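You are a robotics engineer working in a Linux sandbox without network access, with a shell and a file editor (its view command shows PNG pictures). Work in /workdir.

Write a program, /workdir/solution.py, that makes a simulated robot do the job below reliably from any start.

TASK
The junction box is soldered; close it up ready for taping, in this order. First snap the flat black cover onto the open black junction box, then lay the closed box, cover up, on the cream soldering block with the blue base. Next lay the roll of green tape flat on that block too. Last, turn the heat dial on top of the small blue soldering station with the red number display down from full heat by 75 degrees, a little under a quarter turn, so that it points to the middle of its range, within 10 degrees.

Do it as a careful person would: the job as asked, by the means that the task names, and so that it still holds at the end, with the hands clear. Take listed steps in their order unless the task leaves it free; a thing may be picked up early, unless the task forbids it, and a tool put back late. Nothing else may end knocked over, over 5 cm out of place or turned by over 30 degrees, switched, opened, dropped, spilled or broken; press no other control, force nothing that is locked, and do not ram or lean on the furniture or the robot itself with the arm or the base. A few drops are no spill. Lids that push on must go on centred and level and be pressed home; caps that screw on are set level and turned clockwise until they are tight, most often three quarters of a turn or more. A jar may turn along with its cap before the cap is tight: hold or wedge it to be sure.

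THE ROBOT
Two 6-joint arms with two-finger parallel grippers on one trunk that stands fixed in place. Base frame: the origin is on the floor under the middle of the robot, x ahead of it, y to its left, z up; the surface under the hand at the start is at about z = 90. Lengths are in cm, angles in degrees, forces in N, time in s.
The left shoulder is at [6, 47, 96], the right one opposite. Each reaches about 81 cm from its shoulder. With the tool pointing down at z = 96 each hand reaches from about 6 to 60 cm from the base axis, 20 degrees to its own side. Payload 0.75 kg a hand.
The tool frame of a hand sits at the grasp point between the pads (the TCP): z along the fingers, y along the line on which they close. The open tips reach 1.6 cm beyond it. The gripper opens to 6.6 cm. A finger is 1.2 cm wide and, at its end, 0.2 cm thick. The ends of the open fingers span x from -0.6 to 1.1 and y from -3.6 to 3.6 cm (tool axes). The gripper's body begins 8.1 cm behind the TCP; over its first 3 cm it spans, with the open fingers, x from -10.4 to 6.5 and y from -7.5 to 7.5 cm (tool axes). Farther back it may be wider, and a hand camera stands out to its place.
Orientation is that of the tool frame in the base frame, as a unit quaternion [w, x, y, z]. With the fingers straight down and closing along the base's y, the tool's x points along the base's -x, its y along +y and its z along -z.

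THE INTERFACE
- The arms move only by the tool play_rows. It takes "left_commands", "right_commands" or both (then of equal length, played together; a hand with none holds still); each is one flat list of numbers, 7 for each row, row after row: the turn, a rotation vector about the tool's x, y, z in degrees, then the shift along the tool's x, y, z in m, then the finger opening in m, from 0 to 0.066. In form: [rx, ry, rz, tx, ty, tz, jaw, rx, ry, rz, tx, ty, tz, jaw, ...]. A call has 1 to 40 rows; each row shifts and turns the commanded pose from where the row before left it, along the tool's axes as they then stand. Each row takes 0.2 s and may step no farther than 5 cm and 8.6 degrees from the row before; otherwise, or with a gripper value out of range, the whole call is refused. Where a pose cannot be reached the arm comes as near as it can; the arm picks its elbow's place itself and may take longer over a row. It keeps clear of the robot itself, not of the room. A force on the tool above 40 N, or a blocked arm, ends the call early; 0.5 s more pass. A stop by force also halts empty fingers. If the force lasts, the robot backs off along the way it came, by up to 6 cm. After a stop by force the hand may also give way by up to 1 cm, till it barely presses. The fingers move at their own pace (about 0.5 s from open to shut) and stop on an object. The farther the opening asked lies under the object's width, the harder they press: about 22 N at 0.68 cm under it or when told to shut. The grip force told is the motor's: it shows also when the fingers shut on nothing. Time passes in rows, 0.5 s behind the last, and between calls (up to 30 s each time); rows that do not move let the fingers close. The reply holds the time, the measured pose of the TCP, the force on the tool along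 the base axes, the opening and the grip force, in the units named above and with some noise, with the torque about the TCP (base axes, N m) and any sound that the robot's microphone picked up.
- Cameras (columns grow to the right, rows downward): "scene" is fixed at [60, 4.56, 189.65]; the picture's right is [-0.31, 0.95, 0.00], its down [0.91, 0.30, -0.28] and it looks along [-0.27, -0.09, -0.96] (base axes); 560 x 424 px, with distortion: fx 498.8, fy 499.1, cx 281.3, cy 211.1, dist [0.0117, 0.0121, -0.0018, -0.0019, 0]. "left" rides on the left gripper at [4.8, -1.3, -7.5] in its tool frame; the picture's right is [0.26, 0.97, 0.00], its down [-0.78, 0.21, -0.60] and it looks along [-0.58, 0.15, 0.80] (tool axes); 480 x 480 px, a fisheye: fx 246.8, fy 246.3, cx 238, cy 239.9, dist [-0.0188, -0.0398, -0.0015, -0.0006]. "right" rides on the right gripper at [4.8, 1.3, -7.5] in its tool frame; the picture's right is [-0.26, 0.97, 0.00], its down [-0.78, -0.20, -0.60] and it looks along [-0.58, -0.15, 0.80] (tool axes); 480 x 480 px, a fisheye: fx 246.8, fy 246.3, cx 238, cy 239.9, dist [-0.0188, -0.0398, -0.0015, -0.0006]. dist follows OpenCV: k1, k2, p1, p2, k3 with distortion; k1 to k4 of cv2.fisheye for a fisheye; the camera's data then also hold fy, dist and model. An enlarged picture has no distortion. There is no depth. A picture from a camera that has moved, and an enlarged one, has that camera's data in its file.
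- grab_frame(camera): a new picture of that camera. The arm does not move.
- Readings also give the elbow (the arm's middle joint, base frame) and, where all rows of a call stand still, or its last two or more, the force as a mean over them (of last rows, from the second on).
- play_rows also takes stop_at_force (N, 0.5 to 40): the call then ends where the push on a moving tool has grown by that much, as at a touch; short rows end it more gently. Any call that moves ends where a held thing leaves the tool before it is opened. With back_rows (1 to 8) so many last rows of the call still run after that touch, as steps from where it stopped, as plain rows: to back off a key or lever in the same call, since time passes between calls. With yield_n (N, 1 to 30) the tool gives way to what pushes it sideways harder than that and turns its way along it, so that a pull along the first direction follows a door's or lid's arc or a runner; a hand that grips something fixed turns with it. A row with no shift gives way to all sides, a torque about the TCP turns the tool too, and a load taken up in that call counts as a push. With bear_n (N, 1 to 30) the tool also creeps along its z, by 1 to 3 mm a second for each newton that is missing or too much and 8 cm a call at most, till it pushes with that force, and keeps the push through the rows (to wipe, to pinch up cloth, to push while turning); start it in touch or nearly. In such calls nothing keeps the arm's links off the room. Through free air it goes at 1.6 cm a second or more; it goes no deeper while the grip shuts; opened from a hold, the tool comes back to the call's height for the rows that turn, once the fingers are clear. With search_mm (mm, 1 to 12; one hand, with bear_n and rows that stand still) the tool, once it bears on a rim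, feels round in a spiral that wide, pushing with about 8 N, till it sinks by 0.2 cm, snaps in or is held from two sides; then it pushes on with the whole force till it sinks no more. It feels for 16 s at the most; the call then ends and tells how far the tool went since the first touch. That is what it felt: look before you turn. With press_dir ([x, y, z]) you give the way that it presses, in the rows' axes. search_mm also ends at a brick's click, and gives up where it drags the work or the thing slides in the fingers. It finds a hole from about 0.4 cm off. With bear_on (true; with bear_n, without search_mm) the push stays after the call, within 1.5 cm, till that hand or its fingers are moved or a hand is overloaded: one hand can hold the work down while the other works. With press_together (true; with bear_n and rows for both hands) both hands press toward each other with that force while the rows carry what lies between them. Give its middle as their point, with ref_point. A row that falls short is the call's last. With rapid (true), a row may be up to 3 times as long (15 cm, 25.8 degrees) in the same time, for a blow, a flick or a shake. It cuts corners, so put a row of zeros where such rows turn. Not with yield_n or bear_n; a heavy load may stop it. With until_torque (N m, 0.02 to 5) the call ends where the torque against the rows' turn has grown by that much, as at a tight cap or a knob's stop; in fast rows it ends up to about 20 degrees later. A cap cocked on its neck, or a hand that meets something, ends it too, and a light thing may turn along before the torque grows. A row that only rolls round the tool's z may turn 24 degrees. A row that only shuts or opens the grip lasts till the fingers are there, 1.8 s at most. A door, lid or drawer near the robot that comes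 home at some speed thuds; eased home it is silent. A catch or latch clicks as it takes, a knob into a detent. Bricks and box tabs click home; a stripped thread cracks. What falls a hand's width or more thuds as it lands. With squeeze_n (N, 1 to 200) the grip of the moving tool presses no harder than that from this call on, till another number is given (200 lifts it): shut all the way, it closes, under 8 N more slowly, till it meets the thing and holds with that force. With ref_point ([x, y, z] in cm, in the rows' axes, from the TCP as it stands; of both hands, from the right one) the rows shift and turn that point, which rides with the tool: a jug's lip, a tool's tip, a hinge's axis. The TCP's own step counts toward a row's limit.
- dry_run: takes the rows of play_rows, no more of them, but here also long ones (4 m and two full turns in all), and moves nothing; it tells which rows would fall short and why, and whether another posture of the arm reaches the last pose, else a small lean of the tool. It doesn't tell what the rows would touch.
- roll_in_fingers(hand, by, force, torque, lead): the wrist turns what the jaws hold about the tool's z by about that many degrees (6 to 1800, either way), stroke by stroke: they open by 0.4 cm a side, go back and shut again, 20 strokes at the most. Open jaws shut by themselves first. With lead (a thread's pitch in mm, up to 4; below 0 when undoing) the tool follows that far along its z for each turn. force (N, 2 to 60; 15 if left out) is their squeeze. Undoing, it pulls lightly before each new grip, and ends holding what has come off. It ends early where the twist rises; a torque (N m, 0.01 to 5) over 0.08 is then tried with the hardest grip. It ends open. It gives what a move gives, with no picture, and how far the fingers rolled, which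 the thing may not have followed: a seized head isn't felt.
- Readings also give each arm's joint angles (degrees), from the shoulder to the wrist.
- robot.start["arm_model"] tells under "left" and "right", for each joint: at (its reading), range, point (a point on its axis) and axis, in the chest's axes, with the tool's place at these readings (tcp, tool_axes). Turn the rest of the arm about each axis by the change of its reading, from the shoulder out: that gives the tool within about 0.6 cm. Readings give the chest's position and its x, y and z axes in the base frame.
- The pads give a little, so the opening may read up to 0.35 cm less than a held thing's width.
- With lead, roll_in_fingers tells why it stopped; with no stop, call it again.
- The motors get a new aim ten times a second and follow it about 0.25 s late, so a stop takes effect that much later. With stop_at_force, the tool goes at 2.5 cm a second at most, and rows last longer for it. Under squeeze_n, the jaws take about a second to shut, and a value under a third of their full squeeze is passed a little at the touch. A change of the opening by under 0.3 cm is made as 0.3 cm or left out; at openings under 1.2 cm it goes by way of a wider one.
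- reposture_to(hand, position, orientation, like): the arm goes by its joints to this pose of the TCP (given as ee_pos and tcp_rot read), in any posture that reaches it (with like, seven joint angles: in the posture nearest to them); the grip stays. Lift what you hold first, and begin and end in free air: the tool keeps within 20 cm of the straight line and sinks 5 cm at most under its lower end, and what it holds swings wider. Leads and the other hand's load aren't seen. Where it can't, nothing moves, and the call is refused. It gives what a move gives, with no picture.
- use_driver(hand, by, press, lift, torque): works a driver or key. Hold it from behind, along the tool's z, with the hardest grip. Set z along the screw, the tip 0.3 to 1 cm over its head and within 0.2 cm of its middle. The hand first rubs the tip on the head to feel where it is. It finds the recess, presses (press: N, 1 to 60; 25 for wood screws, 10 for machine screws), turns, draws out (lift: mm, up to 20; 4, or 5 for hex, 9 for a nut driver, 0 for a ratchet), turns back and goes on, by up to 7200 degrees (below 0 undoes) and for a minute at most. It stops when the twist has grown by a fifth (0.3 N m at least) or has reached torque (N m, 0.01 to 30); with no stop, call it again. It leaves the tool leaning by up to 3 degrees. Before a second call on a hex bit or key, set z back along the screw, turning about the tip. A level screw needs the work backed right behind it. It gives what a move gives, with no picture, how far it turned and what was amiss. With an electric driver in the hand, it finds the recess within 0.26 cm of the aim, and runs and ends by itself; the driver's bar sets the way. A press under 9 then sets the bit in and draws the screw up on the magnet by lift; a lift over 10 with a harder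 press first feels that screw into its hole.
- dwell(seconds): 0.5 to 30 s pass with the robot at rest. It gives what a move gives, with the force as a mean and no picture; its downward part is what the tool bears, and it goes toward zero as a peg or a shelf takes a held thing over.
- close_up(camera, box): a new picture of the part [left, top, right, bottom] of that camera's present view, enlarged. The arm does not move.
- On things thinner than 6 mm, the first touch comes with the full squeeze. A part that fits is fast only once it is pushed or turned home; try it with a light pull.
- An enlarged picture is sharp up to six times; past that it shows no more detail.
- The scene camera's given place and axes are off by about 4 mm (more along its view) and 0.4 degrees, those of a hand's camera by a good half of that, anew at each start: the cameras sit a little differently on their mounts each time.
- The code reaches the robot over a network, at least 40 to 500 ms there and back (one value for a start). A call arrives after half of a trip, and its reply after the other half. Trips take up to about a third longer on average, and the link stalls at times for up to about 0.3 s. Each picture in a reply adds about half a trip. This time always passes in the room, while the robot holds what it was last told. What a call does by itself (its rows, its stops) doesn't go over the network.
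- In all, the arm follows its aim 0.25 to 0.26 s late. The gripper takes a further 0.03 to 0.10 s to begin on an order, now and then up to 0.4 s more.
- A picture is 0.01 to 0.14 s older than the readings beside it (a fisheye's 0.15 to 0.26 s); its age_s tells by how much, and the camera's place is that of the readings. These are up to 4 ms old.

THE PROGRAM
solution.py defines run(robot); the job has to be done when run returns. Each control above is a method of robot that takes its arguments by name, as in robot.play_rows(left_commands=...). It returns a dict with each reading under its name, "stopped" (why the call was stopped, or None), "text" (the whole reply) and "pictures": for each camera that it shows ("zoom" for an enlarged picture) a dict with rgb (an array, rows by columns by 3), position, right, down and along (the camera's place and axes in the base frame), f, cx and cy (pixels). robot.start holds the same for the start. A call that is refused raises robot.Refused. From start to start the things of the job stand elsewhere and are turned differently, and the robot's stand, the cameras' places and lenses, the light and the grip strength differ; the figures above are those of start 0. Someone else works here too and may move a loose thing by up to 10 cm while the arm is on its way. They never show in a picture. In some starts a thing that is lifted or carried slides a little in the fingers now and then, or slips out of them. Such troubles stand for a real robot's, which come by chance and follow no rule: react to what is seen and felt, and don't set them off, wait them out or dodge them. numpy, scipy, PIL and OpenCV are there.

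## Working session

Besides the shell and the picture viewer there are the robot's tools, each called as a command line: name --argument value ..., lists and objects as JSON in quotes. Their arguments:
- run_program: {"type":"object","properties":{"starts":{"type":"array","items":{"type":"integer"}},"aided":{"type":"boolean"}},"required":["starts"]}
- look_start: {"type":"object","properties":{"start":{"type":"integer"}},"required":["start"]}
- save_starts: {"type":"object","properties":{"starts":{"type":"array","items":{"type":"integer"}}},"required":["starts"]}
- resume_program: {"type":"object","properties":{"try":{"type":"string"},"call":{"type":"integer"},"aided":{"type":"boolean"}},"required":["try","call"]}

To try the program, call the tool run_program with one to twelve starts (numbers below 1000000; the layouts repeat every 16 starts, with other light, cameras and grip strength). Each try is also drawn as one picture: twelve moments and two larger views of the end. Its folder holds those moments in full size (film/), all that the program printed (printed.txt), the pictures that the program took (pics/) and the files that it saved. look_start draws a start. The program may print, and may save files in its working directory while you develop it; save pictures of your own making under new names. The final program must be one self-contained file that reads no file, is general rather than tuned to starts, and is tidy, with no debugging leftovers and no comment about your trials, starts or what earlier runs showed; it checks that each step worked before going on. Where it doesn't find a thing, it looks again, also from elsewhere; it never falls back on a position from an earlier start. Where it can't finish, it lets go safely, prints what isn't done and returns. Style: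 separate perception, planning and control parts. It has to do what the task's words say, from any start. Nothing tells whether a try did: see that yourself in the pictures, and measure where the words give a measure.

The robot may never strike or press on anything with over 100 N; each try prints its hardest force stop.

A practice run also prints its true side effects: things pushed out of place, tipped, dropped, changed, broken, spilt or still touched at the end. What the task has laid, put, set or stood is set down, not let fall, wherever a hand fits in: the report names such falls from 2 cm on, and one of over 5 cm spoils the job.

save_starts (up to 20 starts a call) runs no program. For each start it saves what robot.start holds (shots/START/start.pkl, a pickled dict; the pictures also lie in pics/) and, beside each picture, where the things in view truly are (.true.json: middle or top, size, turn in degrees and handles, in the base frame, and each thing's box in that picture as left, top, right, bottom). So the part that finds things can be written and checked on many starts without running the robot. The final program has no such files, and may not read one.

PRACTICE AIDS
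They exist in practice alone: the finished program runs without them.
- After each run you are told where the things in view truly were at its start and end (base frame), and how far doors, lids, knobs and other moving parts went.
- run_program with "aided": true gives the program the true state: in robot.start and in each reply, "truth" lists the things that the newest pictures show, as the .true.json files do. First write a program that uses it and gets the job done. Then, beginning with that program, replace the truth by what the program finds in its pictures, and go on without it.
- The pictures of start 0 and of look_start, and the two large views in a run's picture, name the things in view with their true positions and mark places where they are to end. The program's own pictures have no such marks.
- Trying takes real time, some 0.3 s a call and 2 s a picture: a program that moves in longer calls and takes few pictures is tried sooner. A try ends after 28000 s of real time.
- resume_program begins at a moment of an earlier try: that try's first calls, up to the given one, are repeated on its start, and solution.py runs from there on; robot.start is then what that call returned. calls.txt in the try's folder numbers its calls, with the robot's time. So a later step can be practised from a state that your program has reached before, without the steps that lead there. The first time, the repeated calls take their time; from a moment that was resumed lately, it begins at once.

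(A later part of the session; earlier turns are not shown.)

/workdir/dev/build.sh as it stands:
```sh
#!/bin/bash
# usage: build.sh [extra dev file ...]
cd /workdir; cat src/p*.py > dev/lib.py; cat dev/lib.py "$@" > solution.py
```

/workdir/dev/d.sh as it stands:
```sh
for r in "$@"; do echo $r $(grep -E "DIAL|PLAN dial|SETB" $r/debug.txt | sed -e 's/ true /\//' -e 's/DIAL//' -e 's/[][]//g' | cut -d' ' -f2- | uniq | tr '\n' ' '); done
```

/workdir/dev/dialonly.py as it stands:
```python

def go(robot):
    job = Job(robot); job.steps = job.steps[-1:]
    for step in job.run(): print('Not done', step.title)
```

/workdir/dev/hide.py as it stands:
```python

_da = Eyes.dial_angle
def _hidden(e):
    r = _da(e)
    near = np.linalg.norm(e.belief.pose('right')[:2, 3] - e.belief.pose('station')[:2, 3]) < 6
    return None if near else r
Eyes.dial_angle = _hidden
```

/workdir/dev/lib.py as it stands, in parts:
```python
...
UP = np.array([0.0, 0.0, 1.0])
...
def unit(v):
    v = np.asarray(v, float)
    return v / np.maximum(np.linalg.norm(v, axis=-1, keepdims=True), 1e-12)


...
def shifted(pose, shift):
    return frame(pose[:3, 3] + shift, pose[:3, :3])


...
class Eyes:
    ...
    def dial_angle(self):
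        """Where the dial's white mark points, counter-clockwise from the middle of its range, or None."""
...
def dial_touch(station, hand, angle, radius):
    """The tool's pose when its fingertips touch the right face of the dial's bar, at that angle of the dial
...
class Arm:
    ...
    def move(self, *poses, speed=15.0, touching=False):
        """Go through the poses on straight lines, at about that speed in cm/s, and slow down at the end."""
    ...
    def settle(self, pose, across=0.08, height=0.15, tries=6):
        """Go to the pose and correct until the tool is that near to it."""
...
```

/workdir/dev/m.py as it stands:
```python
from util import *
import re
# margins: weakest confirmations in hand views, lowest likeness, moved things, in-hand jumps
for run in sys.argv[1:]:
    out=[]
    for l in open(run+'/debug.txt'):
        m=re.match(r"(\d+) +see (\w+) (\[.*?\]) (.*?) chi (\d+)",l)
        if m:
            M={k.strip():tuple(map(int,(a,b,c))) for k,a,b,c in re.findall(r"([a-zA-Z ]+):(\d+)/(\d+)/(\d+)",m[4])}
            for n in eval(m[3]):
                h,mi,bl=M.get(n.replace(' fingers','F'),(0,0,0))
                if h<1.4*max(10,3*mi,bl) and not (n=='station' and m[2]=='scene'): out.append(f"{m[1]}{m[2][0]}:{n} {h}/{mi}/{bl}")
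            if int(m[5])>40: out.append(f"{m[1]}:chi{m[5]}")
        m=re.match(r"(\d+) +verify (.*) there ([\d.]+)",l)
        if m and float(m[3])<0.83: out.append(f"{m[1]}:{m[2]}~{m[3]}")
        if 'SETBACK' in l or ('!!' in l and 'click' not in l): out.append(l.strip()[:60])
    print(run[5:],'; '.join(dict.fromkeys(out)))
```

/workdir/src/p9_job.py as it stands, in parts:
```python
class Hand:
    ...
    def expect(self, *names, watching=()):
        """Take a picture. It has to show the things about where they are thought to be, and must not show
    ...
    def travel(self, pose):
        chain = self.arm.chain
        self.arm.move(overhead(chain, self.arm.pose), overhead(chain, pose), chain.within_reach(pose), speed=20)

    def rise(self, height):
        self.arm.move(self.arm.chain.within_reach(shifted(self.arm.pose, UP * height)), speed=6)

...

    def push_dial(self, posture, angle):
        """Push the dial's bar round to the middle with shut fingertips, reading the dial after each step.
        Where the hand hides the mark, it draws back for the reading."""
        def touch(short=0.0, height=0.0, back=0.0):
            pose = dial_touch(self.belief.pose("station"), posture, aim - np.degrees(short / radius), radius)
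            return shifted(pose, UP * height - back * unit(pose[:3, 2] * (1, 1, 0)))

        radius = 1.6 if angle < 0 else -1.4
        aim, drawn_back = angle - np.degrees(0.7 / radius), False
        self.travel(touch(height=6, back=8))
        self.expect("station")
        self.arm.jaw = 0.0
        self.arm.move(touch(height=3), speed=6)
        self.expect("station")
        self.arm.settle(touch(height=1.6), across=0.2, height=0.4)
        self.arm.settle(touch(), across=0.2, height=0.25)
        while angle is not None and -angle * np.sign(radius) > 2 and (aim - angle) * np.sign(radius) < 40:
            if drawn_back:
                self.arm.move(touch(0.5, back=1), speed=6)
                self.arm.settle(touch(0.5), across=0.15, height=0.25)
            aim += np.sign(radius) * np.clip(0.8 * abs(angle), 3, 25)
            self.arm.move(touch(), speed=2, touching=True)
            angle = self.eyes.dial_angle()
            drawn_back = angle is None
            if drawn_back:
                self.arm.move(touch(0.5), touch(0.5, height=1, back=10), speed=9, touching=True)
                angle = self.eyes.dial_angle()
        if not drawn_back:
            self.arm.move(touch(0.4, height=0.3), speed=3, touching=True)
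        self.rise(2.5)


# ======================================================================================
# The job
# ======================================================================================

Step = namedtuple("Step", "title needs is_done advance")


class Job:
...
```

```bash
cd /workdir && python3 - <<'E'
s=open('src/p9_job.py').read()
a=s.index('    def push_dial('); b=s.index('        self.rise(2.5)\n')+len('        self.rise(2.5)\n')
s=s[:a]+'''    def push_dial(self, posture, angle):
        """Push the dial's bar round to the middle with shut fingertips, reading the dial after each step.
        Where the hand hides the mark, it lifts off and draws back for the reading."""
        def touch(aim, height=0.0, back=0.0):
            pose = dial_touch(self.belief.pose("station"), posture, aim, radius)
            return shifted(pose, UP * height - back * unit(pose[:3, 2] * (1, 1, 0)))

        def come_down(aim):
            self.arm.settle(touch(aim, 1.6), across=0.2, height=0.4)
            self.arm.settle(touch(aim), across=0.2, height=0.25)

        def lift_off(aim):
            self.arm.move(touch(aim - 0.6 * run_up, 0.3), speed=3, touching=True)
            self.rise(2.5)

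        radius = 1.6 if angle < 0 else -1.4
        run_up = np.degrees(0.7 / radius)
        aim, hidden = angle - run_up, False
        self.travel(touch(aim, 6, back=8))
        self.expect("station")
        self.arm.jaw = 0.0
        self.arm.move(touch(aim, 3), speed=6)
        self.expect("station")
        come_down(aim)
        while angle is not None and -angle * np.sign(radius) > 2 and (aim - angle) * np.sign(radius) < 40:
            if hidden:
                self.arm.move(touch(aim - run_up, 3), speed=6)
                come_down(aim - run_up)
            aim += np.sign(radius) * np.clip(0.8 * abs(angle), 3, 25)
            self.arm.move(touch(aim), speed=2, touching=True)
            angle = self.eyes.dial_angle()
            hidden = angle is None
            if hidden:
                lift_off(aim)
                self.arm.move(touch(aim, 3, back=10), speed=9)
                angle = self.eyes.dial_angle()
        if not hidden:
            lift_off(aim)
'''+s[b:]
open('src/p9_job.py','w').write(s)
E
bash dev/build.sh dev/rec.py dev/hide.py dev/dialonly.py
```

```text
(no output)
```

run_program --starts '[536,75,506,551]' --aided true

```text
start 536: the program ran to its end; ended at 105 s after 67 calls; force stops 0; side effects: none; picture: runs/036_start536/film.png
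truly, at the start (base frame, cm): middle junction box middle [42.5, 5.4, 90.8], turned 142.0 degrees; soldering block top [57.9, 16.7, 92.0], turned 86.0 degrees; insulating tape middle [31.7, 11.7, 90.9], turned 95.0 degrees; soldering heat dial middle [68.0, -15.0, 98.5], turned to 75.0 degrees (shut -75.0, open 75.0); flux dish middle [32.0, 20.0, 91.4], turned -90.0 degrees; soldering iron cord middle [40.1, -17.2, 90.8]; soldering iron middle [48.7, -8.3, 95.0], turned -90.0 degrees; middle junction box lid middle [32.0, 4.0, 90.3], turned -90.0 degrees; soldering iron stand middle [50.7, -8.5, 93.6], turned -90.0 degrees; soldering tip cleaner middle [54.5, -1.5, 92.1], turned -90.0 degrees; soldering block middle [57.9, 16.7, 91.0], turned 86.0 degrees; test button middle [60.5, 37.5, 105.6], slid to -0.0 (shut 0.0, open 0.5); cell tester power switch middle [60.5, 43.5, 105.7], turned to 8.0 degrees (shut 8.0, open -8.0); grey bench drawer middle [40.2, 15.0, 73.9], slid to 0.0 (shut 0.0, open 36.0)
truly, at the end (base frame, cm): middle junction box middle [42.5, 5.4, 90.8], turned 142.0 degrees; soldering block top [57.9, 16.7, 92.0], turned 86.0 degrees; insulating tape middle [31.7, 11.7, 90.9], turned 95.0 degrees; soldering heat dial middle [68.0, -15.0, 98.5], turned to 0.7 degrees (shut -75.0, open 75.0); flux dish middle [32.0, 20.0, 91.4], turned -90.0 degrees; soldering iron cord middle [40.1, -17.2, 90.8]; cell tester power switch middle [60.5, 43.5, 105.7], turned to 8.0 degrees (shut 8.0, open -8.0); test button middle [60.5, 37.5, 105.6], slid to -0.0 (shut 0.0, open 0.5)
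truly, parts that move: soldering heat dial turns from -75 (shut) to 75 (open) degrees: 75 at the start, 0.7 to 75 on the way, 0.7 at the end; test button slides from 0 (shut) to 5 (open) mm: -0 at the start, -0 to -0 on the way, -0 at the end; cell tester power switch turns from 8 (shut) to -8 (open) degrees: 8 at the start, 8 to 8 on the way, 8 at the end; grey bench drawer slides from 0 (shut) to 360 (open) mm: 0 at the start, 0 to 0 on the way, 0 at the end; air valve lever turns from 0 (shut) to 90 (open) degrees: 90 at the start, 90 to 90 on the way, 90 at the end

start 75: the program ran to its end; ended at 100 s after 78 calls; force stops 0; side effects: none; picture: runs/036_start75/film.png
truly, at the start (base frame, cm): middle junction box middle [44.2, 1.5, 90.8], turned 71.0 degrees; soldering block top [59.0, 9.0, 92.0], turned -92.0 degrees; insulating tape middle [46.0, 11.0, 90.9], turned -90.0 degrees; soldering heat dial middle [73.0, -20.0, 98.5], turned to 75.0 degrees (shut -75.0, open 75.0); flux dish middle [37.0, 15.0, 91.4], turned -90.0 degrees; middle junction box lid middle [37.0, -1.0, 90.3], turned -90.0 degrees; soldering iron cord middle [45.1, -22.2, 90.8]; soldering iron middle [53.7, -13.3, 95.0], turned -90.0 degrees; soldering block middle [59.0, 9.0, 91.0], turned -92.0 degrees; soldering iron stand middle [55.7, -13.5, 93.6], turned -90.0 degrees; soldering tip cleaner middle [59.5, -6.5, 92.1], turned -90.0 degrees; grey bench drawer middle [45.2, 10.0, 73.9], slid to 0.0 (shut 0.0, open 36.0); test button middle [65.5, 32.5, 105.6], slid to -0.0 (shut 0.0, open 0.5)
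truly, at the end (base frame, cm): middle junction box middle [44.2, 1.5, 90.8], turned 71.0 degrees; soldering block top [59.0, 9.0, 92.0], turned -92.0 degrees; insulating tape middle [46.0, 11.0, 90.9], turned -90.0 degrees; soldering heat dial middle [73.0, -20.0, 98.5], turned to -0.2 degrees (shut -75.0, open 75.0); soldering iron cord middle [45.1, -22.2, 90.8]; flux dish middle [37.0, 15.0, 91.4], turned -90.0 degrees
truly, parts that move: soldering heat dial turns from -75 (shut) to 75 (open) degrees: 75 at the start, -0.2 to 75 on the way, -0.2 at the end; grey bench drawer slides from 0 (shut) to 360 (open) mm: 0 at the start, 0 to 0 on the way, 0 at the end; test button slides from 0 (shut) to 5 (open) mm: -0 at the start, -0 to -0 on the way, -0 at the end; air valve lever turns from 0 (shut) to 90 (open) degrees: 90 at the start, 90 to 90 on the way, 90 at the end

start 506: the program ran to its end; ended at 125 s after 75 calls; force stops 0; side effects: none; picture: runs/036_start506/film.png
truly, at the start (base frame, cm): middle junction box middle [35.9, -7.8, 90.8], turned 20.0 degrees; soldering block top [59.0, 9.0, 92.0], turned -92.0 degrees; insulating tape middle [42.6, 24.4, 90.9], turned 81.0 degrees; soldering heat dial middle [73.0, -20.0, 98.5], turned to 75.0 degrees (shut -75.0, open 75.0); flux dish middle [37.0, 15.0, 91.4], turned -90.0 degrees; middle junction box lid middle [37.0, -1.0, 90.3], turned -90.0 degrees; soldering iron cord middle [45.1, -22.2, 90.8]; soldering iron middle [53.8, -13.3, 95.0], turned -90.0 degrees; soldering iron stand middle [55.8, -13.5, 93.6], turned -90.0 degrees; soldering tip cleaner middle [59.5, -6.5, 92.1], turned -90.0 degrees; soldering block middle [59.0, 9.0, 91.0], turned -92.0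 degrees; grey bench drawer middle [45.2, 10.0, 73.9], slid to 0.0 (shut 0.0, open 36.0); test button middle [65.5, 32.5, 105.6], slid to -0.0 (shut 0.0, open 0.5)
truly, at the end (base frame, cm): middle junction box middle [35.9, -7.8, 90.8], turned 20.0 degrees; soldering block top [59.0, 9.0, 92.0], turned -92.0 degrees; insulating tape middle [42.6, 24.4, 90.9], turned 81.0 degrees; soldering heat dial middle [73.0, -20.0, 98.5], turned to 0.0 degrees (shut -75.0, open 75.0); soldering iron cord middle [45.1, -22.2, 90.8]; flux dish middle [37.0, 15.0, 91.4], turned -90.0 degrees
truly, parts that move: soldering heat dial turns from -75 (shut) to 75 (open) degrees: 75 at the start, -0.1 to 75 on the way, 0 at the end; grey bench drawer slides from 0 (shut) to 360 (open) mm: 0 at the start, 0 to 0 on the way, 0 at the end; test button slides from 0 (shut) to 5 (open) mm: -0 at the start, -0 to -0 on the way, -0 at the end; air valve lever turns from 0 (shut) to 90 (open) degrees: 90 at the start, 90 to 90 on the way, 90 at the end

start 551: the program ran to its end; ended at 83 s after 66 calls; force stops 0; side effects: none; picture: runs/036_start551/film.png
truly, at the start (base frame, cm): middle junction box middle [38.7, 7.5, 90.8], turned 75.0 degrees; soldering block top [61.0, 24.1, 92.0], turned -99.0 degrees; insulating tape middle [45.5, 25.3, 90.9], turned -143.0 degrees; soldering heat dial middle [68.0, -10.0, 98.5], turned to 75.0 degrees (shut -75.0, open 75.0); soldering iron cord middle [40.1, -12.2, 90.8]; soldering iron middle [48.8, -3.3, 95.0], turned -90.0 degrees; flux dish middle [32.0, 25.0, 91.4], turned -90.0 degrees; middle junction box lid middle [32.0, 9.0, 90.3], turned -90.0 degrees; soldering iron stand middle [50.8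, -3.5, 93.6], turned -90.0 degrees; soldering tip cleaner middle [54.5, 3.5, 92.1], turned -90.0 degrees; soldering block middle [61.0, 24.1, 91.0], turned -99.0 degrees; test button middle [60.5, 42.5, 105.6], slid to -0.0 (shut 0.0, open 0.5); grey bench drawer middle [40.2, 20.0, 73.9], slid to 0.0 (shut 0.0, open 36.0)
truly, at the end (base frame, cm): middle junction box middle [38.7, 7.5, 90.8], turned 75.0 degrees; soldering block top [61.0, 24.1, 92.0], turned -99.0 degrees; insulating tape middle [45.5, 25.3, 90.9], turned -143.0 degrees; soldering heat dial middle [68.0, -10.0, 98.5], turned to 0.9 degrees (shut -75.0, open 75.0); flux dish middle [32.0, 25.0, 91.4], turned -90.0 degrees; test button middle [60.5, 42.5, 105.6], slid to -0.0 (shut 0.0, open 0.5); cell tester power switch middle [60.5, 48.5, 105.7], turned to 8.0 degrees (shut 8.0, open -8.0); soldering iron cord middle [40.1, -12.2, 90.8]; middle junction box lid middle [32.0, 9.0, 90.3], turned -90.0 degrees
truly, parts that move: soldering heat dial turns from -75 (shut) to 75 (open) degrees: 75 at the start, 0.9 to 75 on the way, 0.9 at the end; test button slides from 0 (shut) to 5 (open) mm: -0 at the start, -0 to -0 on the way, -0 at the end; grey bench drawer slides from 0 (shut) to 360 (open) mm: 0 at the start, 0 to 0 on the way, 0 at the end; cell tester power switch turns from 8 (shut) to -8 (open) degrees: 8 at the start, 8 to 8 on the way, 8 at the end; air valve lever turns from 0 (shut) to 90 (open) degrees: 90 at the start, 90 to 90 on the way, 90 at the end
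```

```bash
cd /workdir && bash dev/d.sh runs/036_*
```

```text
runs/036_start506 -74.9/75.0 -74.8/75.0 PLAN dial right 40 64 -74.9/74.9 -74.4/74.2 -46.9/46.6 -46.1/45.9 -27.0/26.8 -27.1/26.8 -11.1/11.2 -10.7/10.7 -0.1/-0.1 0.0/0.0
runs/036_start536 -75.2/75.0 PLAN dial right 40 56 None/74.1 -73.9/74.0 None/51.1 -50.7/50.7 -27.9/28.5 -28.5/28.5 None/0.7 -0.7/0.7
runs/036_start551 -74.9/75.0 -75.0/75.0 PLAN dial right 45 60 -74.1/74.0 -74.3/74.1 -37.5/37.5 -36.8/36.8 -23.3/23.4 -5.2/3.9 -0.4/0.9 -0.3/0.9
runs/036_start75 -75.3/75.0 PLAN dial right 40 64 -75.0/75.0 -75.3/75.0 -43.2/43.3 -43.3/43.3 -23.7/23.8 -23.6/23.8 -8.2/8.3 -7.8/7.8 -0.8/0.7 0.1/-0.2
```

```bash
cd /workdir && bash dev/build.sh dev/rec.py
```

```text
(no output)
```

run_program --starts '[536,75,59,506,74,543,522,551,541,554,61,539]' --aided true

```text
start 536: the program ran to its end; ended at 224 s after 137 calls; force stops 0; side effects: none; picture: runs/037_start536/film.png
truly, at the start (base frame, cm): middle junction box middle [42.5, 5.4, 90.8], turned 142.0 degrees; soldering block top [57.9, 16.7, 92.0], turned 86.0 degrees; insulating tape middle [31.7, 11.7, 90.9], turned 95.0 degrees; soldering heat dial middle [68.0, -15.0, 98.5], turned to 75.0 degrees (shut -75.0, open 75.0); flux dish middle [32.0, 20.0, 91.4], turned -90.0 degrees; soldering iron cord middle [40.1, -17.2, 90.8]; soldering iron middle [48.7, -8.3, 95.0], turned -90.0 degrees; middle junction box lid middle [32.0, 4.0, 90.3], turned -90.0 degrees; soldering iron stand middle [50.7, -8.5, 93.6], turned -90.0 degrees; soldering tip cleaner middle [54.5, -1.5, 92.1], turned -90.0 degrees; soldering block middle [57.9, 16.7, 91.0], turned 86.0 degrees; test button middle [60.5, 37.5, 105.6], slid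 to -0.0 (shut 0.0, open 0.5); cell tester power switch middle [60.5, 43.5, 105.7], turned to 8.0 degrees (shut 8.0, open -8.0); grey bench drawer middle [40.2, 15.0, 73.9], slid to 0.0 (shut 0.0, open 36.0)
truly, at the end (base frame, cm): middle junction box middle [56.9, 13.2, 92.8], turned 131.0 degrees; soldering block top [57.9, 16.7, 92.0], turned 86.0 degrees; insulating tape middle [57.2, 21.7, 92.9], turned 119.0 degrees; soldering heat dial middle [68.0, -15.0, 98.5], turned to 0.4 degrees (shut -75.0, open 75.0); flux dish middle [32.0, 20.0, 91.4], turned -90.0 degrees; soldering iron cord middle [40.1, -17.2, 90.8]; cell tester power switch middle [60.5, 43.5, 105.7], turned to 8.0 degrees (shut 8.0, open -8.0); test button middle [60.5, 37.5, 105.6], slid to -0.0 (shut 0.0, open 0.5)
truly, parts that move: soldering heat dial turns from -75 (shut) to 75 (open) degrees: 75 at the start, 0.4 to 75 on the way, 0.4 at the end; test button slides from 0 (shut) to 5 (open) mm: -0 at the start, -0 to -0 on the way, -0 at the end; cell tester power switch turns from 8 (shut) to -8 (open) degrees: 8 at the start, 8 to 8 on the way, 8 at the end; grey bench drawer slides from 0 (shut) to 360 (open) mm: 0 at the start, 0 to 0 on the way, 0 at the end; cell tester drawer slides from 0 (shut) to 165 (open) mm: 0 at the start, 0 to 0 on the way, 0 at the end; air valve lever turns from 0 (shut) to 90 (open) degrees: 90 at the start, 90 to 90 on the way, 90 at the end

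start 75: the program ran to its end; ended at 189 s after 154 calls; force stops 0; side effects: none; picture: runs/037_start75/film.png
truly, at the start (base frame, cm): middle junction box middle [44.2, 1.5, 90.8], turned 71.0 degrees; soldering block top [59.0, 9.0, 92.0], turned -92.0 degrees; insulating tape middle [46.0, 11.0, 90.9], turned -90.0 degrees; soldering heat dial middle [73.0, -20.0, 98.5], turned to 75.0 degrees (shut -75.0, open 75.0); flux dish middle [37.0, 15.0, 91.4], turned -90.0 degrees; middle junction box lid middle [37.0, -1.0, 90.3], turned -90.0 degrees; soldering iron cord middle [45.1, -22.2, 90.8]; soldering iron middle [53.7, -13.3, 95.0], turned -90.0 degrees; soldering block middle [59.0, 9.0, 91.0], turned -92.0 degrees; soldering iron stand middle [55.7, -13.5, 93.6], turned -90.0 degrees; soldering tip cleaner middle [59.5, -6.5, 92.1], turned -90.0 degrees; grey bench drawer middle [45.2, 10.0, 73.9], slid to 0.0 (shut 0.0, open 36.0); test button middle [65.5, 32.5, 105.6], slid to -0.0 (shut 0.0, open 0.5)
truly, at the end (base frame, cm): middle junction box middle [58.3, 5.3, 92.8], turned 133.0 degrees; soldering block top [59.0, 9.0, 92.0], turned -92.0 degrees; insulating tape middle [58.0, 14.0, 92.9], turned -67.0 degrees; soldering heat dial middle [73.0, -20.0, 98.5], turned to -0.6 degrees (shut -75.0, open 75.0); flux dish middle [37.0, 15.0, 91.4], turned -90.0 degrees; soldering iron cord middle [45.1, -22.2, 90.8]
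truly, parts that move: soldering heat dial turns from -75 (shut) to 75 (open) degrees: 75 at the start, -0.6 to 75 on the way, -0.6 at the end; grey bench drawer slides from 0 (shut) to 360 (open) mm: 0 at the start, 0 to 0 on the way, 0 at the end; test button slides from 0 (shut) to 5 (open) mm: -0 at the start, -0 to -0 on the way, -0 at the end; cell tester power switch turns from 8 (shut) to -8 (open) degrees: 8 at the start, 8 to 8 on the way, 8 at the end; cell tester drawer slides from 0 (shut) to 165 (open) mm: 0 at the start, 0 to 0 on the way, 0 at the end; cell tester probe bars slides from 0 (shut) to 16 (open) mm: -0 at the start, -0 to -0 on the way, -0 at the end; air valve lever turns from 0 (shut) to 90 (open) degrees: 90 at the start, 90 to 90 on the way, 90 at the end
Setback: the left arm stopped: stopped in row 16 (left hand): the held thing left the tool; the commanded pose is now the measured one

start 59: the program ran to its end; ended at 182 s after 137 calls; force stops 0; side effects: none; picture: runs/037_start59/film.png
truly, at the start (base frame, cm): middle junction box middle [44.2, 1.5, 90.8], turned 71.0 degrees; soldering block top [59.0, 9.0, 92.0], turned -92.0 degrees; insulating tape middle [46.0, 11.0, 90.9], turned -90.0 degrees; soldering heat dial middle [73.0, -20.0, 98.5], turned to 75.0 degrees (shut -75.0, open 75.0); flux dish middle [37.0, 15.0, 91.4], turned -90.0 degrees; middle junction box lid middle [37.0, -1.0, 90.3], turned -90.0 degrees; soldering iron cord middle [45.1, -22.2, 90.8]; soldering iron middle [53.8, -13.3, 95.0], turned -90.0 degrees; soldering iron stand middle [55.8, -13.5, 93.6], turned -90.0 degrees; soldering tip cleaner middle [59.5, -6.5, 92.1], turned -90.0 degrees; soldering block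 middle [59.0, 9.0, 91.0], turned -92.0 degrees; grey bench drawer middle [45.2, 10.0, 73.9], slid to 0.0 (shut 0.0, open 36.0); test button middle [65.5, 32.5, 105.6], slid to -0.0 (shut 0.0, open 0.5)
truly, at the end (base frame, cm): middle junction box middle [58.6, 6.4, 92.8], turned 147.0 degrees; soldering block top [59.0, 9.0, 92.0], turned -92.0 degrees; insulating tape middle [58.2, 13.9, 92.9], turned -46.0 degrees; soldering heat dial middle [73.0, -20.0, 98.5], turned to 1.0 degrees (shut -75.0, open 75.0); flux dish middle [37.0, 15.0, 91.4], turned -90.0 degrees; soldering iron cord middle [45.1, -22.2, 90.8]
truly, parts that move: soldering heat dial turns from -75 (shut) to 75 (open) degrees: 75 at the start, 0.7 to 75 on the way, 1 at the end; grey bench drawer slides from 0 (shut) to 360 (open) mm: 0 at the start, 0 to 0 on the way, 0 at the end; test button slides from 0 (shut) to 5 (open) mm: -0 at the start, -0 to -0 on the way, -0 at the end; cell tester power switch turns from 8 (shut) to -8 (open) degrees: 8 at the start, 8 to 8 on the way, 8 at the end; cell tester drawer slides from 0 (shut) to 165 (open) mm: 0 at the start, 0 to 0 on the way, 0 at the end; air valve lever turns from 0 (shut) to 90 (open) degrees: 90 at the start, 90 to 90 on the way, 90 at the end
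Setback: the tape is not where it was

start 506: the program ran to its end; ended at 207 s after 128 calls; force stops 0; side effects: none; picture: runs/037_start506/film.png
truly, at the start (base frame, cm): middle junction box middle [35.9, -7.8, 90.8], turned 20.0 degrees; soldering block top [59.0, 9.0, 92.0], turned -92.0 degrees; insulating tape middle [42.6, 24.4, 90.9], turned 81.0 degrees; soldering heat dial middle [73.0, -20.0, 98.5], turned to 75.0 degrees (shut -75.0, open 75.0); flux dish middle [37.0, 15.0, 91.4], turned -90.0 degrees; middle junction box lid middle [37.0, -1.0, 90.3], turned -90.0 degrees; soldering iron cord middle [45.1, -22.2, 90.8]; soldering iron middle [53.8, -13.3, 95.0], turned -90.0 degrees; soldering iron stand middle [55.8, -13.5, 93.6], turned -90.0 degrees; soldering tip cleaner middle [59.5, -6.5, 92.1], turned -90.0 degrees; soldering block middle [59.0, 9.0, 91.0], turned -92.0 degrees; grey bench drawer middle [45.2, 10.0, 73.9], slid to 0.0 (shut 0.0, open 36.0); test button middle [65.5, 32.5, 105.6], slid to -0.0 (shut 0.0, open 0.5)
truly, at the end (base frame, cm): middle junction box middle [58.3, 4.6, 92.8], turned 43.0 degrees; soldering block top [59.0, 9.0, 92.0], turned -92.0 degrees; insulating tape middle [58.0, 14.1, 92.9], turned 98.0 degrees; soldering heat dial middle [73.0, -20.0, 98.5], turned to -0.9 degrees (shut -75.0, open 75.0); soldering iron cord middle [45.1, -22.2, 90.8]; flux dish middle [37.0, 15.0, 91.4], turned -90.0 degrees
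truly, parts that move: soldering heat dial turns from -75 (shut) to 75 (open) degrees: 75 at the start, -0.9 to 75 on the way, -0.9 at the end; grey bench drawer slides from 0 (shut) to 360 (open) mm: 0 at the start, 0 to 0 on the way, 0 at the end; test button slides from 0 (shut) to 5 (open) mm: -0 at the start, -0 to -0 on the way, -0 at the end; cell tester power switch turns from 8 (shut) to -8 (open) degrees: 8 at the start, 8 to 8 on the way, 8 at the end; cell tester drawer slides from 0 (shut) to 165 (open) mm: 0 at the start, 0 to 0 on the way, 0 at the end; cell tester probe bars slides from 0 (shut) to 16 (open) mm: -0 at the start, -0 to -0 on the way, -0 at the end; air valve lever turns from 0 (shut) to 90 (open) degrees: 90 at the start, 90 to 90 on the way, 90 at the end

start 74: the program ran to its end; ended at 216 s after 160 calls; force stops 0; side effects: none; picture: runs/037_start74/film.png
truly, at the start (base frame, cm): middle junction box middle [35.9, -7.9, 90.8], turned 20.0 degrees; soldering block top [59.0, 9.0, 92.0], turned -92.0 degrees; insulating tape middle [42.6, 24.4, 90.9], turned 81.0 degrees; soldering heat dial middle [73.0, -20.0, 98.5], turned to 75.0 degrees (shut -75.0, open 75.0); flux dish middle [37.0, 15.0, 91.4], turned -90.0 degrees; middle junction box lid middle [37.0, -1.0, 90.3], turned -90.0 degrees; soldering iron middle [53.7, -13.3, 95.0], turned -90.0 degrees; soldering iron cord middle [45.1, -22.2, 90.8]; soldering iron stand middle [55.7, -13.5, 93.6], turned -90.0 degrees; soldering tip cleaner middle [59.5, -6.5, 92.1], turned -90.0 degrees; soldering block middle [59.0, 9.0, 91.0], turned -92.0 degrees; grey bench drawer middle [45.2, 10.0, 73.9], slid to 0.0 (shut 0.0, open 36.0); test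 button middle [65.5, 32.5, 105.6], slid to -0.0 (shut 0.0, open 0.5)
truly, at the end (base frame, cm): middle junction box middle [58.4, 3.3, 92.8], turned 26.0 degrees; soldering block top [59.0, 9.0, 92.0], turned -92.0 degrees; insulating tape middle [58.0, 13.8, 92.9], turned 98.0 degrees; soldering heat dial middle [73.0, -20.0, 98.5], turned to 0.9 degrees (shut -75.0, open 75.0); flux dish middle [37.0, 15.0, 91.4], turned -90.0 degrees; soldering iron cord middle [45.1, -22.2, 90.8]
truly, parts that move: soldering heat dial turns from -75 (shut) to 75 (open) degrees: 75 at the start, 0.7 to 75 on the way, 0.9 at the end; grey bench drawer slides from 0 (shut) to 360 (open) mm: 0 at the start, 0 to 0 on the way, 0 at the end; test button slides from 0 (shut) to 5 (open) mm: -0 at the start, -0 to -0 on the way, -0 at the end; cell tester power switch turns from 8 (shut) to -8 (open) degrees: 8 at the start, 8 to 8 on the way, 8 at the end; cell tester drawer slides from 0 (shut) to 165 (open) mm: 0 at the start, 0 to 0 on the way, 0 at the end; cell tester probe bars slides from 0 (shut) to 16 (open) mm: -0 at the start, -0 to -0 on the way, -0 at the end; air valve lever turns from 0 (shut) to 90 (open) degrees: 90 at the start, 90 to 90 on the way, 90 at the end
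Setback: the right arm stopped: stopped in row 6 (right hand): the held thing left the tool; the commanded pose is now the measured one

start 543: the program ran to its end; ended at 175 s after 127 calls; force stops 0; side effects: none; picture: runs/037_start543/film.png
truly, at the start (base frame, cm): middle junction box middle [41.1, 3.4, 90.8], turned -106.0 degrees; soldering block top [59.3, 18.0, 92.0], turned 75.0 degrees; insulating tape middle [41.0, 16.0, 90.9], turned -90.0 degrees; soldering heat dial middle [68.0, -15.0, 98.5], turned to 75.0 degrees (shut -75.0, open 75.0); flux dish middle [32.0, 20.0, 91.4], turned -90.0 degrees; middle junction box lid middle [32.0, 4.0, 90.3], turned -90.0 degrees; soldering iron middle [48.7, -8.3, 95.0], turned -90.0 degrees; soldering iron cord middle [40.1, -17.2, 90.8]; soldering iron stand middle [50.7, -8.5, 93.6], turned -90.0 degrees; soldering tip cleaner middle [54.5, -1.5, 92.1], turned -90.0 degrees; soldering block middle [59.3, 18.0, 91.0], turned 75.0 degrees; grey bench drawer middle [40.2, 15.0, 73.9], slid to 0.0 (shut 0.0, open 36.0); test button middle [60.5, 37.5, 105.6], slid to -0.0 (shut 0.0, open 0.5)
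truly, at the end (base frame, cm): middle junction box middle [58.5, 15.9, 92.8], turned -15.0 degrees; soldering block top [59.3, 18.0, 92.0], turned 75.0 degrees; insulating tape middle [59.8, 23.0, 92.9], turned -91.0 degrees; soldering heat dial middle [68.0, -15.0, 98.5], turned to -0.2 degrees (shut -75.0, open 75.0); flux dish middle [32.0, 20.0, 91.4], turned -90.0 degrees; soldering iron cord middle [40.1, -17.2, 90.8]; test button middle [60.5, 37.5, 105.6], slid to -0.0 (shut 0.0, open 0.5); cell tester power switch middle [60.5, 43.5, 105.7], turned to 8.0 degrees (shut 8.0, open -8.0)
truly, parts that move: soldering heat dial turns from -75 (shut) to 75 (open) degrees: 75 at the start, -0.6 to 75 on the way, -0.2 at the end; grey bench drawer slides from 0 (shut) to 360 (open) mm: 0 at the start, 0 to 0 on the way, 0 at the end; test button slides from 0 (shut) to 5 (open) mm: -0 at the start, -0 to -0 on the way, -0 at the end; cell tester power switch turns from 8 (shut) to -8 (open) degrees: 8 at the start, 8 to 8 on the way, 8 at the end; cell tester drawer slides from 0 (shut) to 165 (open) mm: 0 at the start, 0 to 0 on the way, 0 at the end; stop button slides from 0 (shut) to 5 (open) mm: -0 at the start, -0 to -0 on the way, -0 at the end; air valve lever turns from 0 (shut) to 90 (open) degrees: 90 at the start, 90 to 90 on the way, 90 at the end

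start 522: the program ran to its end; ended at 175 s after 132 calls; force stops 0; side effects: none; picture: runs/037_start522/film.png
truly, at the start (base frame, cm): middle junction box middle [35.9, -7.8, 90.8], turned 20.0 degrees; soldering block top [59.0, 9.0, 92.0], turned -92.0 degrees; insulating tape middle [42.6, 24.4, 90.9], turned 81.0 degrees; soldering heat dial middle [73.0, -20.0, 98.5], turned to 75.0 degrees (shut -75.0, open 75.0); flux dish middle [37.0, 15.0, 91.4], turned -90.0 degrees; middle junction box lid middle [37.0, -1.0, 90.3], turned -90.0 degrees; soldering iron cord middle [45.1, -22.2, 90.8]; soldering iron middle [53.8, -13.3, 95.0], turned -90.0 degrees; soldering iron stand middle [55.8, -13.5, 93.6], turned -90.0 degrees; soldering block middle [59.0, 9.0, 91.0], turned -92.0 degrees; soldering tip cleaner middle [59.5, -6.5, 92.1], turned -90.0 degrees; grey bench drawer middle [45.2, 10.0, 73.9], slid to 0.0 (shut 0.0, open 36.0); test button middle [65.5, 32.5, 105.6], slid to -0.0 (shut 0.0, open 0.5)
truly, at the end (base frame, cm): middle junction box middle [58.4, 3.4, 92.8], turned 28.0 degrees; soldering block top [59.0, 9.0, 92.0], turned -92.0 degrees; insulating tape middle [58.0, 14.0, 92.9], turned 59.0 degrees; soldering heat dial middle [73.0, -20.0, 98.5], turned to 0.5 degrees (shut -75.0, open 75.0); flux dish middle [37.0, 15.0, 91.4], turned -90.0 degrees; soldering iron cord middle [45.1, -22.2, 90.8]
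truly, parts that move: soldering heat dial turns from -75 (shut) to 75 (open) degrees: 75 at the start, 0.5 to 75 on the way, 0.5 at the end; grey bench drawer slides from 0 (shut) to 360 (open) mm: 0 at the start, 0 to 0 on the way, 0 at the end; test button slides from 0 (shut) to 5 (open) mm: -0 at the start, -0 to -0 on the way, -0 at the end; cell tester power switch turns from 8 (shut) to -8 (open) degrees: 8 at the start, 8 to 8 on the way, 8 at the end; cell tester drawer slides from 0 (shut) to 165 (open) mm: 0 at the start, 0 to 0 on the way, 0 at the end; cell tester probe bars slides from 0 (shut) to 16 (open) mm: -0 at the start, -0 to -0 on the way, -0 at the end; stop button slides from 0 (shut) to 5 (open) mm: -0 at the start, -0 to -0 on the way, -0 at the end; air valve lever turns from 0 (shut) to 90 (open) degrees: 90 at the start, 90 to 90 on the way, 90 at the end

start 551: the program ran to its end; ended at 157 s after 125 calls; force stops 0; side effects: none; picture: runs/037_start551/film.png
truly, at the start (base frame, cm): middle junction box middle [38.7, 7.5, 90.8], turned 75.0 degrees; soldering block top [61.0, 24.1, 92.0], turned -99.0 degrees; insulating tape middle [45.5, 25.3, 90.9], turned -143.0 degrees; soldering heat dial middle [68.0, -10.0, 98.5], turned to 75.0 degrees (shut -75.0, open 75.0); soldering iron cord middle [40.1, -12.2, 90.8]; soldering iron middle [48.8, -3.3, 95.0], turned -90.0 degrees; flux dish middle [32.0, 25.0, 91.4], turned -90.0 degrees; middle junction box lid middle [32.0, 9.0, 90.3], turned -90.0 degrees; soldering iron stand middle [50.8, -3.5, 93.6], turned -90.0 degrees; soldering tip cleaner middle [54.5, 3.5, 92.1], turned -90.0 degrees; soldering block middle [61.0, 24.1, 91.0], turned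 -99.0 degrees; test button middle [60.5, 42.5, 105.6], slid to -0.0 (shut 0.0, open 0.5); grey bench drawer middle [40.2, 20.0, 73.9], slid to 0.0 (shut 0.0, open 36.0)
truly, at the end (base frame, cm): middle junction box middle [59.8, 22.0, 92.8], turned 140.0 degrees; soldering block top [61.0, 24.1, 92.0], turned -99.0 degrees; insulating tape middle [61.6, 29.0, 92.9], turned -111.0 degrees; soldering heat dial middle [68.0, -10.0, 98.5], turned to 0.6 degrees (shut -75.0, open 75.0); flux dish middle [32.0, 25.0, 91.4], turned -90.0 degrees; soldering iron cord middle [40.1, -12.2, 90.8]
truly, parts that move: soldering heat dial turns from -75 (shut) to 75 (open) degrees: 75 at the start, 0.1 to 75 on the way, 0.6 at the end; test button slides from 0 (shut) to 5 (open) mm: -0 at the start, -0 to -0 on the way, -0 at the end; grey bench drawer slides from 0 (shut) to 360 (open) mm: 0 at the start, 0 to 0 on the way, 0 at the end; cell tester power switch turns from 8 (shut) to -8 (open) degrees: 8 at the start, 8 to 8 on the way, 8 at the end; cell tester drawer slides from 0 (shut) to 165 (open) mm: 0 at the start, 0 to 0 on the way, 0 at the end; cell tester probe bars slides from 0 (shut) to 16 (open) mm: -0 at the start, -0 to -0 on the way, -0 at the end; air valve lever turns from 0 (shut) to 90 (open) degrees: 90 at the start, 90 to 90 on the way, 90 at the end

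start 541: the program ran to its end; ended at 228 s after 135 calls; force stops 0; side effects: none; picture: runs/037_start541/film.png
truly, at the start (base frame, cm): middle junction box middle [40.3, 2.6, 90.8], turned 75.0 degrees; soldering block top [56.9, 19.1, 92.0], turned -74.0 degrees; insulating tape middle [40.8, 21.8, 90.9], turned 77.0 degrees; soldering heat dial middle [68.0, -15.0, 98.5], turned to 75.0 degrees (shut -75.0, open 75.0); middle junction box lid middle [32.0, 4.0, 90.3], turned -90.0 degrees; flux dish middle [32.0, 20.0, 91.4], turned -90.0 degrees; soldering iron middle [48.7, -8.3, 95.0], turned -90.0 degrees; soldering iron cord middle [40.1, -17.2, 90.8]; soldering iron stand middle [50.7, -8.5, 93.6], turned -90.0 degrees; soldering tip cleaner middle [54.5, -1.5, 92.1], turned -90.0 degrees; soldering block middle [56.9, 19.1, 91.0], turned -74.0 degrees; grey bench drawer middle [40.2, 15.0, 73.9], slid to 0.0 (shut 0.0, open 36.0); test button middle [60.5, 37.5, 105.6], slid to -0.0 (shut 0.0, open 0.5)
truly, at the end (base frame, cm): middle junction box middle [56.9, 15.4, 92.8], turned 152.0 degrees; soldering block top [56.9, 19.1, 92.0], turned -74.0 degrees; insulating tape middle [55.4, 23.9, 92.9], turned 76.0 degrees; soldering heat dial middle [68.0, -15.0, 98.5], turned to 0.7 degrees (shut -75.0, open 75.0); flux dish middle [32.0, 20.0, 91.4], turned -90.0 degrees; soldering iron cord middle [40.1, -17.2, 90.8]; cell tester power switch middle [60.5, 43.5, 105.7], turned to 8.0 degrees (shut 8.0, open -8.0); test button middle [60.5, 37.5, 105.6], slid to -0.0 (shut 0.0, open 0.5)
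truly, parts that move: soldering heat dial turns from -75 (shut) to 75 (open) degrees: 75 at the start, 0.6 to 75 on the way, 0.7 at the end; grey bench drawer slides from 0 (shut) to 360 (open) mm: 0 at the start, 0 to 0 on the way, 0 at the end; test button slides from 0 (shut) to 5 (open) mm: -0 at the start, -0 to -0 on the way, -0 at the end; cell tester power switch turns from 8 (shut) to -8 (open) degrees: 8 at the start, 8 to 8 on the way, 8 at the end; cell tester drawer slides from 0 (shut) to 165 (open) mm: 0 at the start, 0 to 0 on the way, 0 at the end; air valve lever turns from 0 (shut) to 90 (open) degrees: 90 at the start, 90 to 90 on the way, 90 at the end
Setback: the tape is not where it was

start 554: the program ran to its end; ended at 518 s after 324 calls; force stops 0; side effects: iron cord was pushed out of place; picture: runs/037_start554/film.png
truly, at the start (base frame, cm): middle junction box middle [35.9, -7.8, 90.8], turned 20.0 degrees; soldering block top [59.0, 9.0, 92.0], turned -92.0 degrees; insulating tape middle [42.6, 24.4, 90.9], turned 81.0 degrees; soldering heat dial middle [73.0, -20.0, 98.5], turned to 75.0 degrees (shut -75.0, open 75.0); flux dish middle [37.0, 15.0, 91.4], turned -90.0 degrees; soldering iron cord middle [45.1, -22.2, 90.8]; soldering iron middle [53.8, -13.3, 95.0], turned -90.0 degrees; middle junction box lid middle [37.0, -1.0, 90.3], turned -90.0 degrees; soldering iron stand middle [55.8, -13.5, 93.6], turned -90.0 degrees; soldering tip cleaner middle [59.5, -6.5, 92.1], turned -90.0 degrees; soldering block middle [59.0, 9.0, 91.0], turned -92.0 degrees; grey bench drawer middle [45.2, 10.0, 73.9], slid to 0.0 (shut 0.0, open 36.0); test button middle [65.5, 32.5, 105.6], slid to -0.0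 (shut 0.0, open 0.5)
truly, at the end (base frame, cm): middle junction box middle [40.5, 2.3, 90.8], turned 87.0 degrees; soldering block top [59.0, 9.0, 92.0], turned -92.0 degrees; insulating tape middle [58.0, 14.0, 92.9], turned 63.0 degrees; soldering heat dial middle [73.0, -20.0, 98.5], turned to -0.6 degrees (shut -75.0, open 75.0); flux dish middle [37.0, 15.0, 91.4], turned -90.0 degrees
truly, parts that move: soldering heat dial turns from -75 (shut) to 75 (open) degrees: 75 at the start, -0.6 to 75 on the way, -0.6 at the end; grey bench drawer slides from 0 (shut) to 360 (open) mm: 0 at the start, 0 to 0 on the way, 0 at the end; test button slides from 0 (shut) to 5 (open) mm: -0 at the start, -0 to -0 on the way, -0 at the end; cell tester power switch turns from 8 (shut) to -8 (open) degrees: 8 at the start, 8 to 8 on the way, 8 at the end; cell tester drawer slides from 0 (shut) to 165 (open) mm: 0 at the start, 0 to 0 on the way, 0 at the end; air valve lever turns from 0 (shut) to 90 (open) degrees: 90 at the start, 90 to 90 on the way, 90 at the end
Setback: the box is not where it was
Setback: the closed box is not where it was
Setback: the station is not where it was
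Setback: the station is not where it was
Setback: the station is not where it was
Setback: the station is not where it was

start 61: the program ran to its end; ended at 186 s after 122 calls; force stops 0; side effects: none; picture: runs/037_start61/film.png
truly, at the start (base frame, cm): middle junction box middle [40.3, 2.6, 90.8], turned 75.0 degrees; soldering block top [56.9, 19.1, 92.0], turned -74.0 degrees; insulating tape middle [40.8, 21.8, 90.9], turned 77.0 degrees; soldering heat dial middle [68.0, -15.0, 98.5], turned to 75.0 degrees (shut -75.0, open 75.0); flux dish middle [32.0, 20.0, 91.4], turned -90.0 degrees; soldering iron cord middle [40.1, -17.2, 90.8]; middle junction box lid middle [32.0, 4.0, 90.3], turned -90.0 degrees; soldering iron middle [48.8, -8.3, 95.0], turned -90.0 degrees; soldering block middle [56.9, 19.1, 91.0], turned -74.0 degrees; test button middle [60.5, 37.5, 105.6], slid to -0.0 (shut 0.0, open 0.5); soldering iron stand middle [50.8, -8.5, 93.6], turned -90.0 degrees; cell tester power switch middle [60.5, 43.5, 105.7], turned to 8.0 degrees (shut 8.0, open -8.0); soldering tip cleaner middle [54.5, -1.5, 92.1], turned -90.0 degrees; grey bench drawer middle [40.2, 15.0, 73.9], slid to 0.0 (shut 0.0, open 36.0); cell tester drawer middle [60.2, 47.5, 93.1], slid to 0.0 (shut 0.0, open 16.5); cell tester middle [63.5, 47.5, 97.5], turned -90.0 degrees
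truly, at the end (base frame, cm): middle junction box middle [57.4, 15.6, 92.8], turned 152.0 degrees; soldering block top [56.9, 19.1, 92.0], turned -74.0 degrees; insulating tape middle [54.8, 22.7, 92.9], turned 60.0 degrees; soldering heat dial middle [68.0, -15.0, 98.5], turned to 1.3 degrees (shut -75.0, open 75.0); flux dish middle [32.0, 20.0, 91.4], turned -90.0 degrees; soldering iron cord middle [40.1, -17.2, 90.8]; cell tester power switch middle [60.5, 43.5, 105.7], turned to 8.0 degrees (shut 8.0, open -8.0); test button middle [60.5, 37.5, 105.6], slid to -0.0 (shut 0.0, open 0.5)
truly, parts that move: soldering heat dial turns from -75 (shut) to 75 (open) degrees: 75 at the start, 0.9 to 75 on the way, 1.3 at the end; test button slides from 0 (shut) to 5 (open) mm: -0 at the start, -0 to -0 on the way, -0 at the end; cell tester power switch turns from 8 (shut) to -8 (open) degrees: 8 at the start, 8 to 8 on the way, 8 at the end; grey bench drawer slides from 0 (shut) to 360 (open) mm: 0 at the start, 0 to 0 on the way, 0 at the end; cell tester drawer slides from 0 (shut) to 165 (open) mm: 0 at the start, 0 to 0 on the way, 0 at the end; stop button slides from 0 (shut) to 5 (open) mm: -0 at the start, -0 to -0 on the way, -0 at the end; air valve lever turns from 0 (shut) to 90 (open) degrees: 90 at the start, 90 to 90 on the way, 90 at the end

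start 539: the program ran to its end; ended at 187 s after 130 calls; force stops 0; side effects: none; picture: runs/037_start539/film.png
truly, at the start (base frame, cm): middle junction box middle [44.2, 1.5, 90.8], turned 71.0 degrees; soldering block top [59.0, 9.0, 92.0], turned -92.0 degrees; insulating tape middle [46.0, 11.0, 90.9], turned -90.0 degrees; soldering heat dial middle [73.0, -20.0, 98.5], turned to 75.0 degrees (shut -75.0, open 75.0); flux dish middle [37.0, 15.0, 91.4], turned -90.0 degrees; middle junction box lid middle [37.0, -1.0, 90.3], turned -90.0 degrees; soldering iron middle [53.8, -13.3, 95.0], turned -90.0 degrees; soldering iron cord middle [45.1, -22.2, 90.8]; soldering iron stand middle [55.8, -13.5, 93.6], turned -90.0 degrees; soldering tip cleaner middle [59.5, -6.5, 92.1], turned -90.0 degrees; soldering block middle [59.0, 9.0, 91.0], turned -92.0 degrees; grey bench drawer middle [45.2, 10.0, 73.9], slid to 0.0 (shut 0.0, open 36.0); test button middle [65.5, 32.5, 105.6], slid to -0.0 (shut 0.0, open 0.5)
truly, at the end (base frame, cm): middle junction box middle [58.3, 6.0, 92.8], turned 148.0 degrees; soldering block top [59.0, 9.0, 92.0], turned -92.0 degrees; insulating tape middle [58.2, 13.9, 92.9], turned -70.0 degrees; soldering heat dial middle [73.0, -20.0, 98.5], turned to 0.8 degrees (shut -75.0, open 75.0); flux dish middle [37.0, 15.0, 91.4], turned -90.0 degrees; soldering iron cord middle [45.1, -22.2, 90.8]
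truly, parts that move: soldering heat dial turns from -75 (shut) to 75 (open) degrees: 75 at the start, 0.6 to 75 on the way, 0.8 at the end; grey bench drawer slides from 0 (shut) to 360 (open) mm: 0 at the start, 0 to 0 on the way, 0 at the end; test button slides from 0 (shut) to 5 (open) mm: -0 at the start, -0 to -0 on the way, -0 at the end; cell tester power switch turns from 8 (shut) to -8 (open) degrees: 8 at the start, 8 to 8 on the way, 8 at the end; cell tester drawer slides from 0 (shut) to 165 (open) mm: 0 at the start, 0 to 0 on the way, 0 at the end; cell tester probe bars slides from 0 (shut) to 16 (open) mm: -0 at the start, -0 to -0 on the way, -0 at the end; air valve lever turns from 0 (shut) to 90 (open) degrees: 90 at the start, 90 to 90 on the way, 90 at the end
```

```bash
cd /workdir && python3 dev/m.py runs/037_* | cut -c1-260
```

```text
037_start506 33 !! snap None
037_start522 33 !! snap None
037_start536 34 !! snap None
037_start539 37 !! snap None
037_start541 33 !! snap None; 53:chi62; 71l:tape 3/53/11; 71 SETBACK the tape is not where it was; 78s:tape 6/104/17
037_start543 37 !! snap None
037_start551 35 !! snap None
037_start554 31r:box 0/0/0; 31 SETBACK the box is not where it was; 50:cover~0.79; 76:cover~0.79; 101 !! snap None; 120 !! pop None; 122l:closed box 21/13/10; 122 SETBACK the closed box is not where it was; 143:closed box~0.71; 160l:closed box 32/4/34; 175s:cl
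037_start59 36 !! snap None; 75l:tape 0/71/0; 75 SETBACK the tape is not where it was; 82s:tape 0/160/0
037_start61 33 !! snap None
037_start74 36 !! snap None; 57 !! None stopped in row 6 (right hand): the held thing lef; 57 SETBACK the right arm stopped: stopped in row 6 (right ha; 67:chi46; 68s:box 45/4/81; 69s:box 15/3/111
037_start75 31 !! snap None; 55:chi64; 56 !! None stopped in row 16 (left hand): the held thing lef; 56 SETBACK the left arm stopped: stopped in row 16 (left han; 65s:box 73/18/63; 66s:box 63/2/101; 67s:box 85/3/108; 68s:box 77/19/52; 69s:box 43/67/44
```

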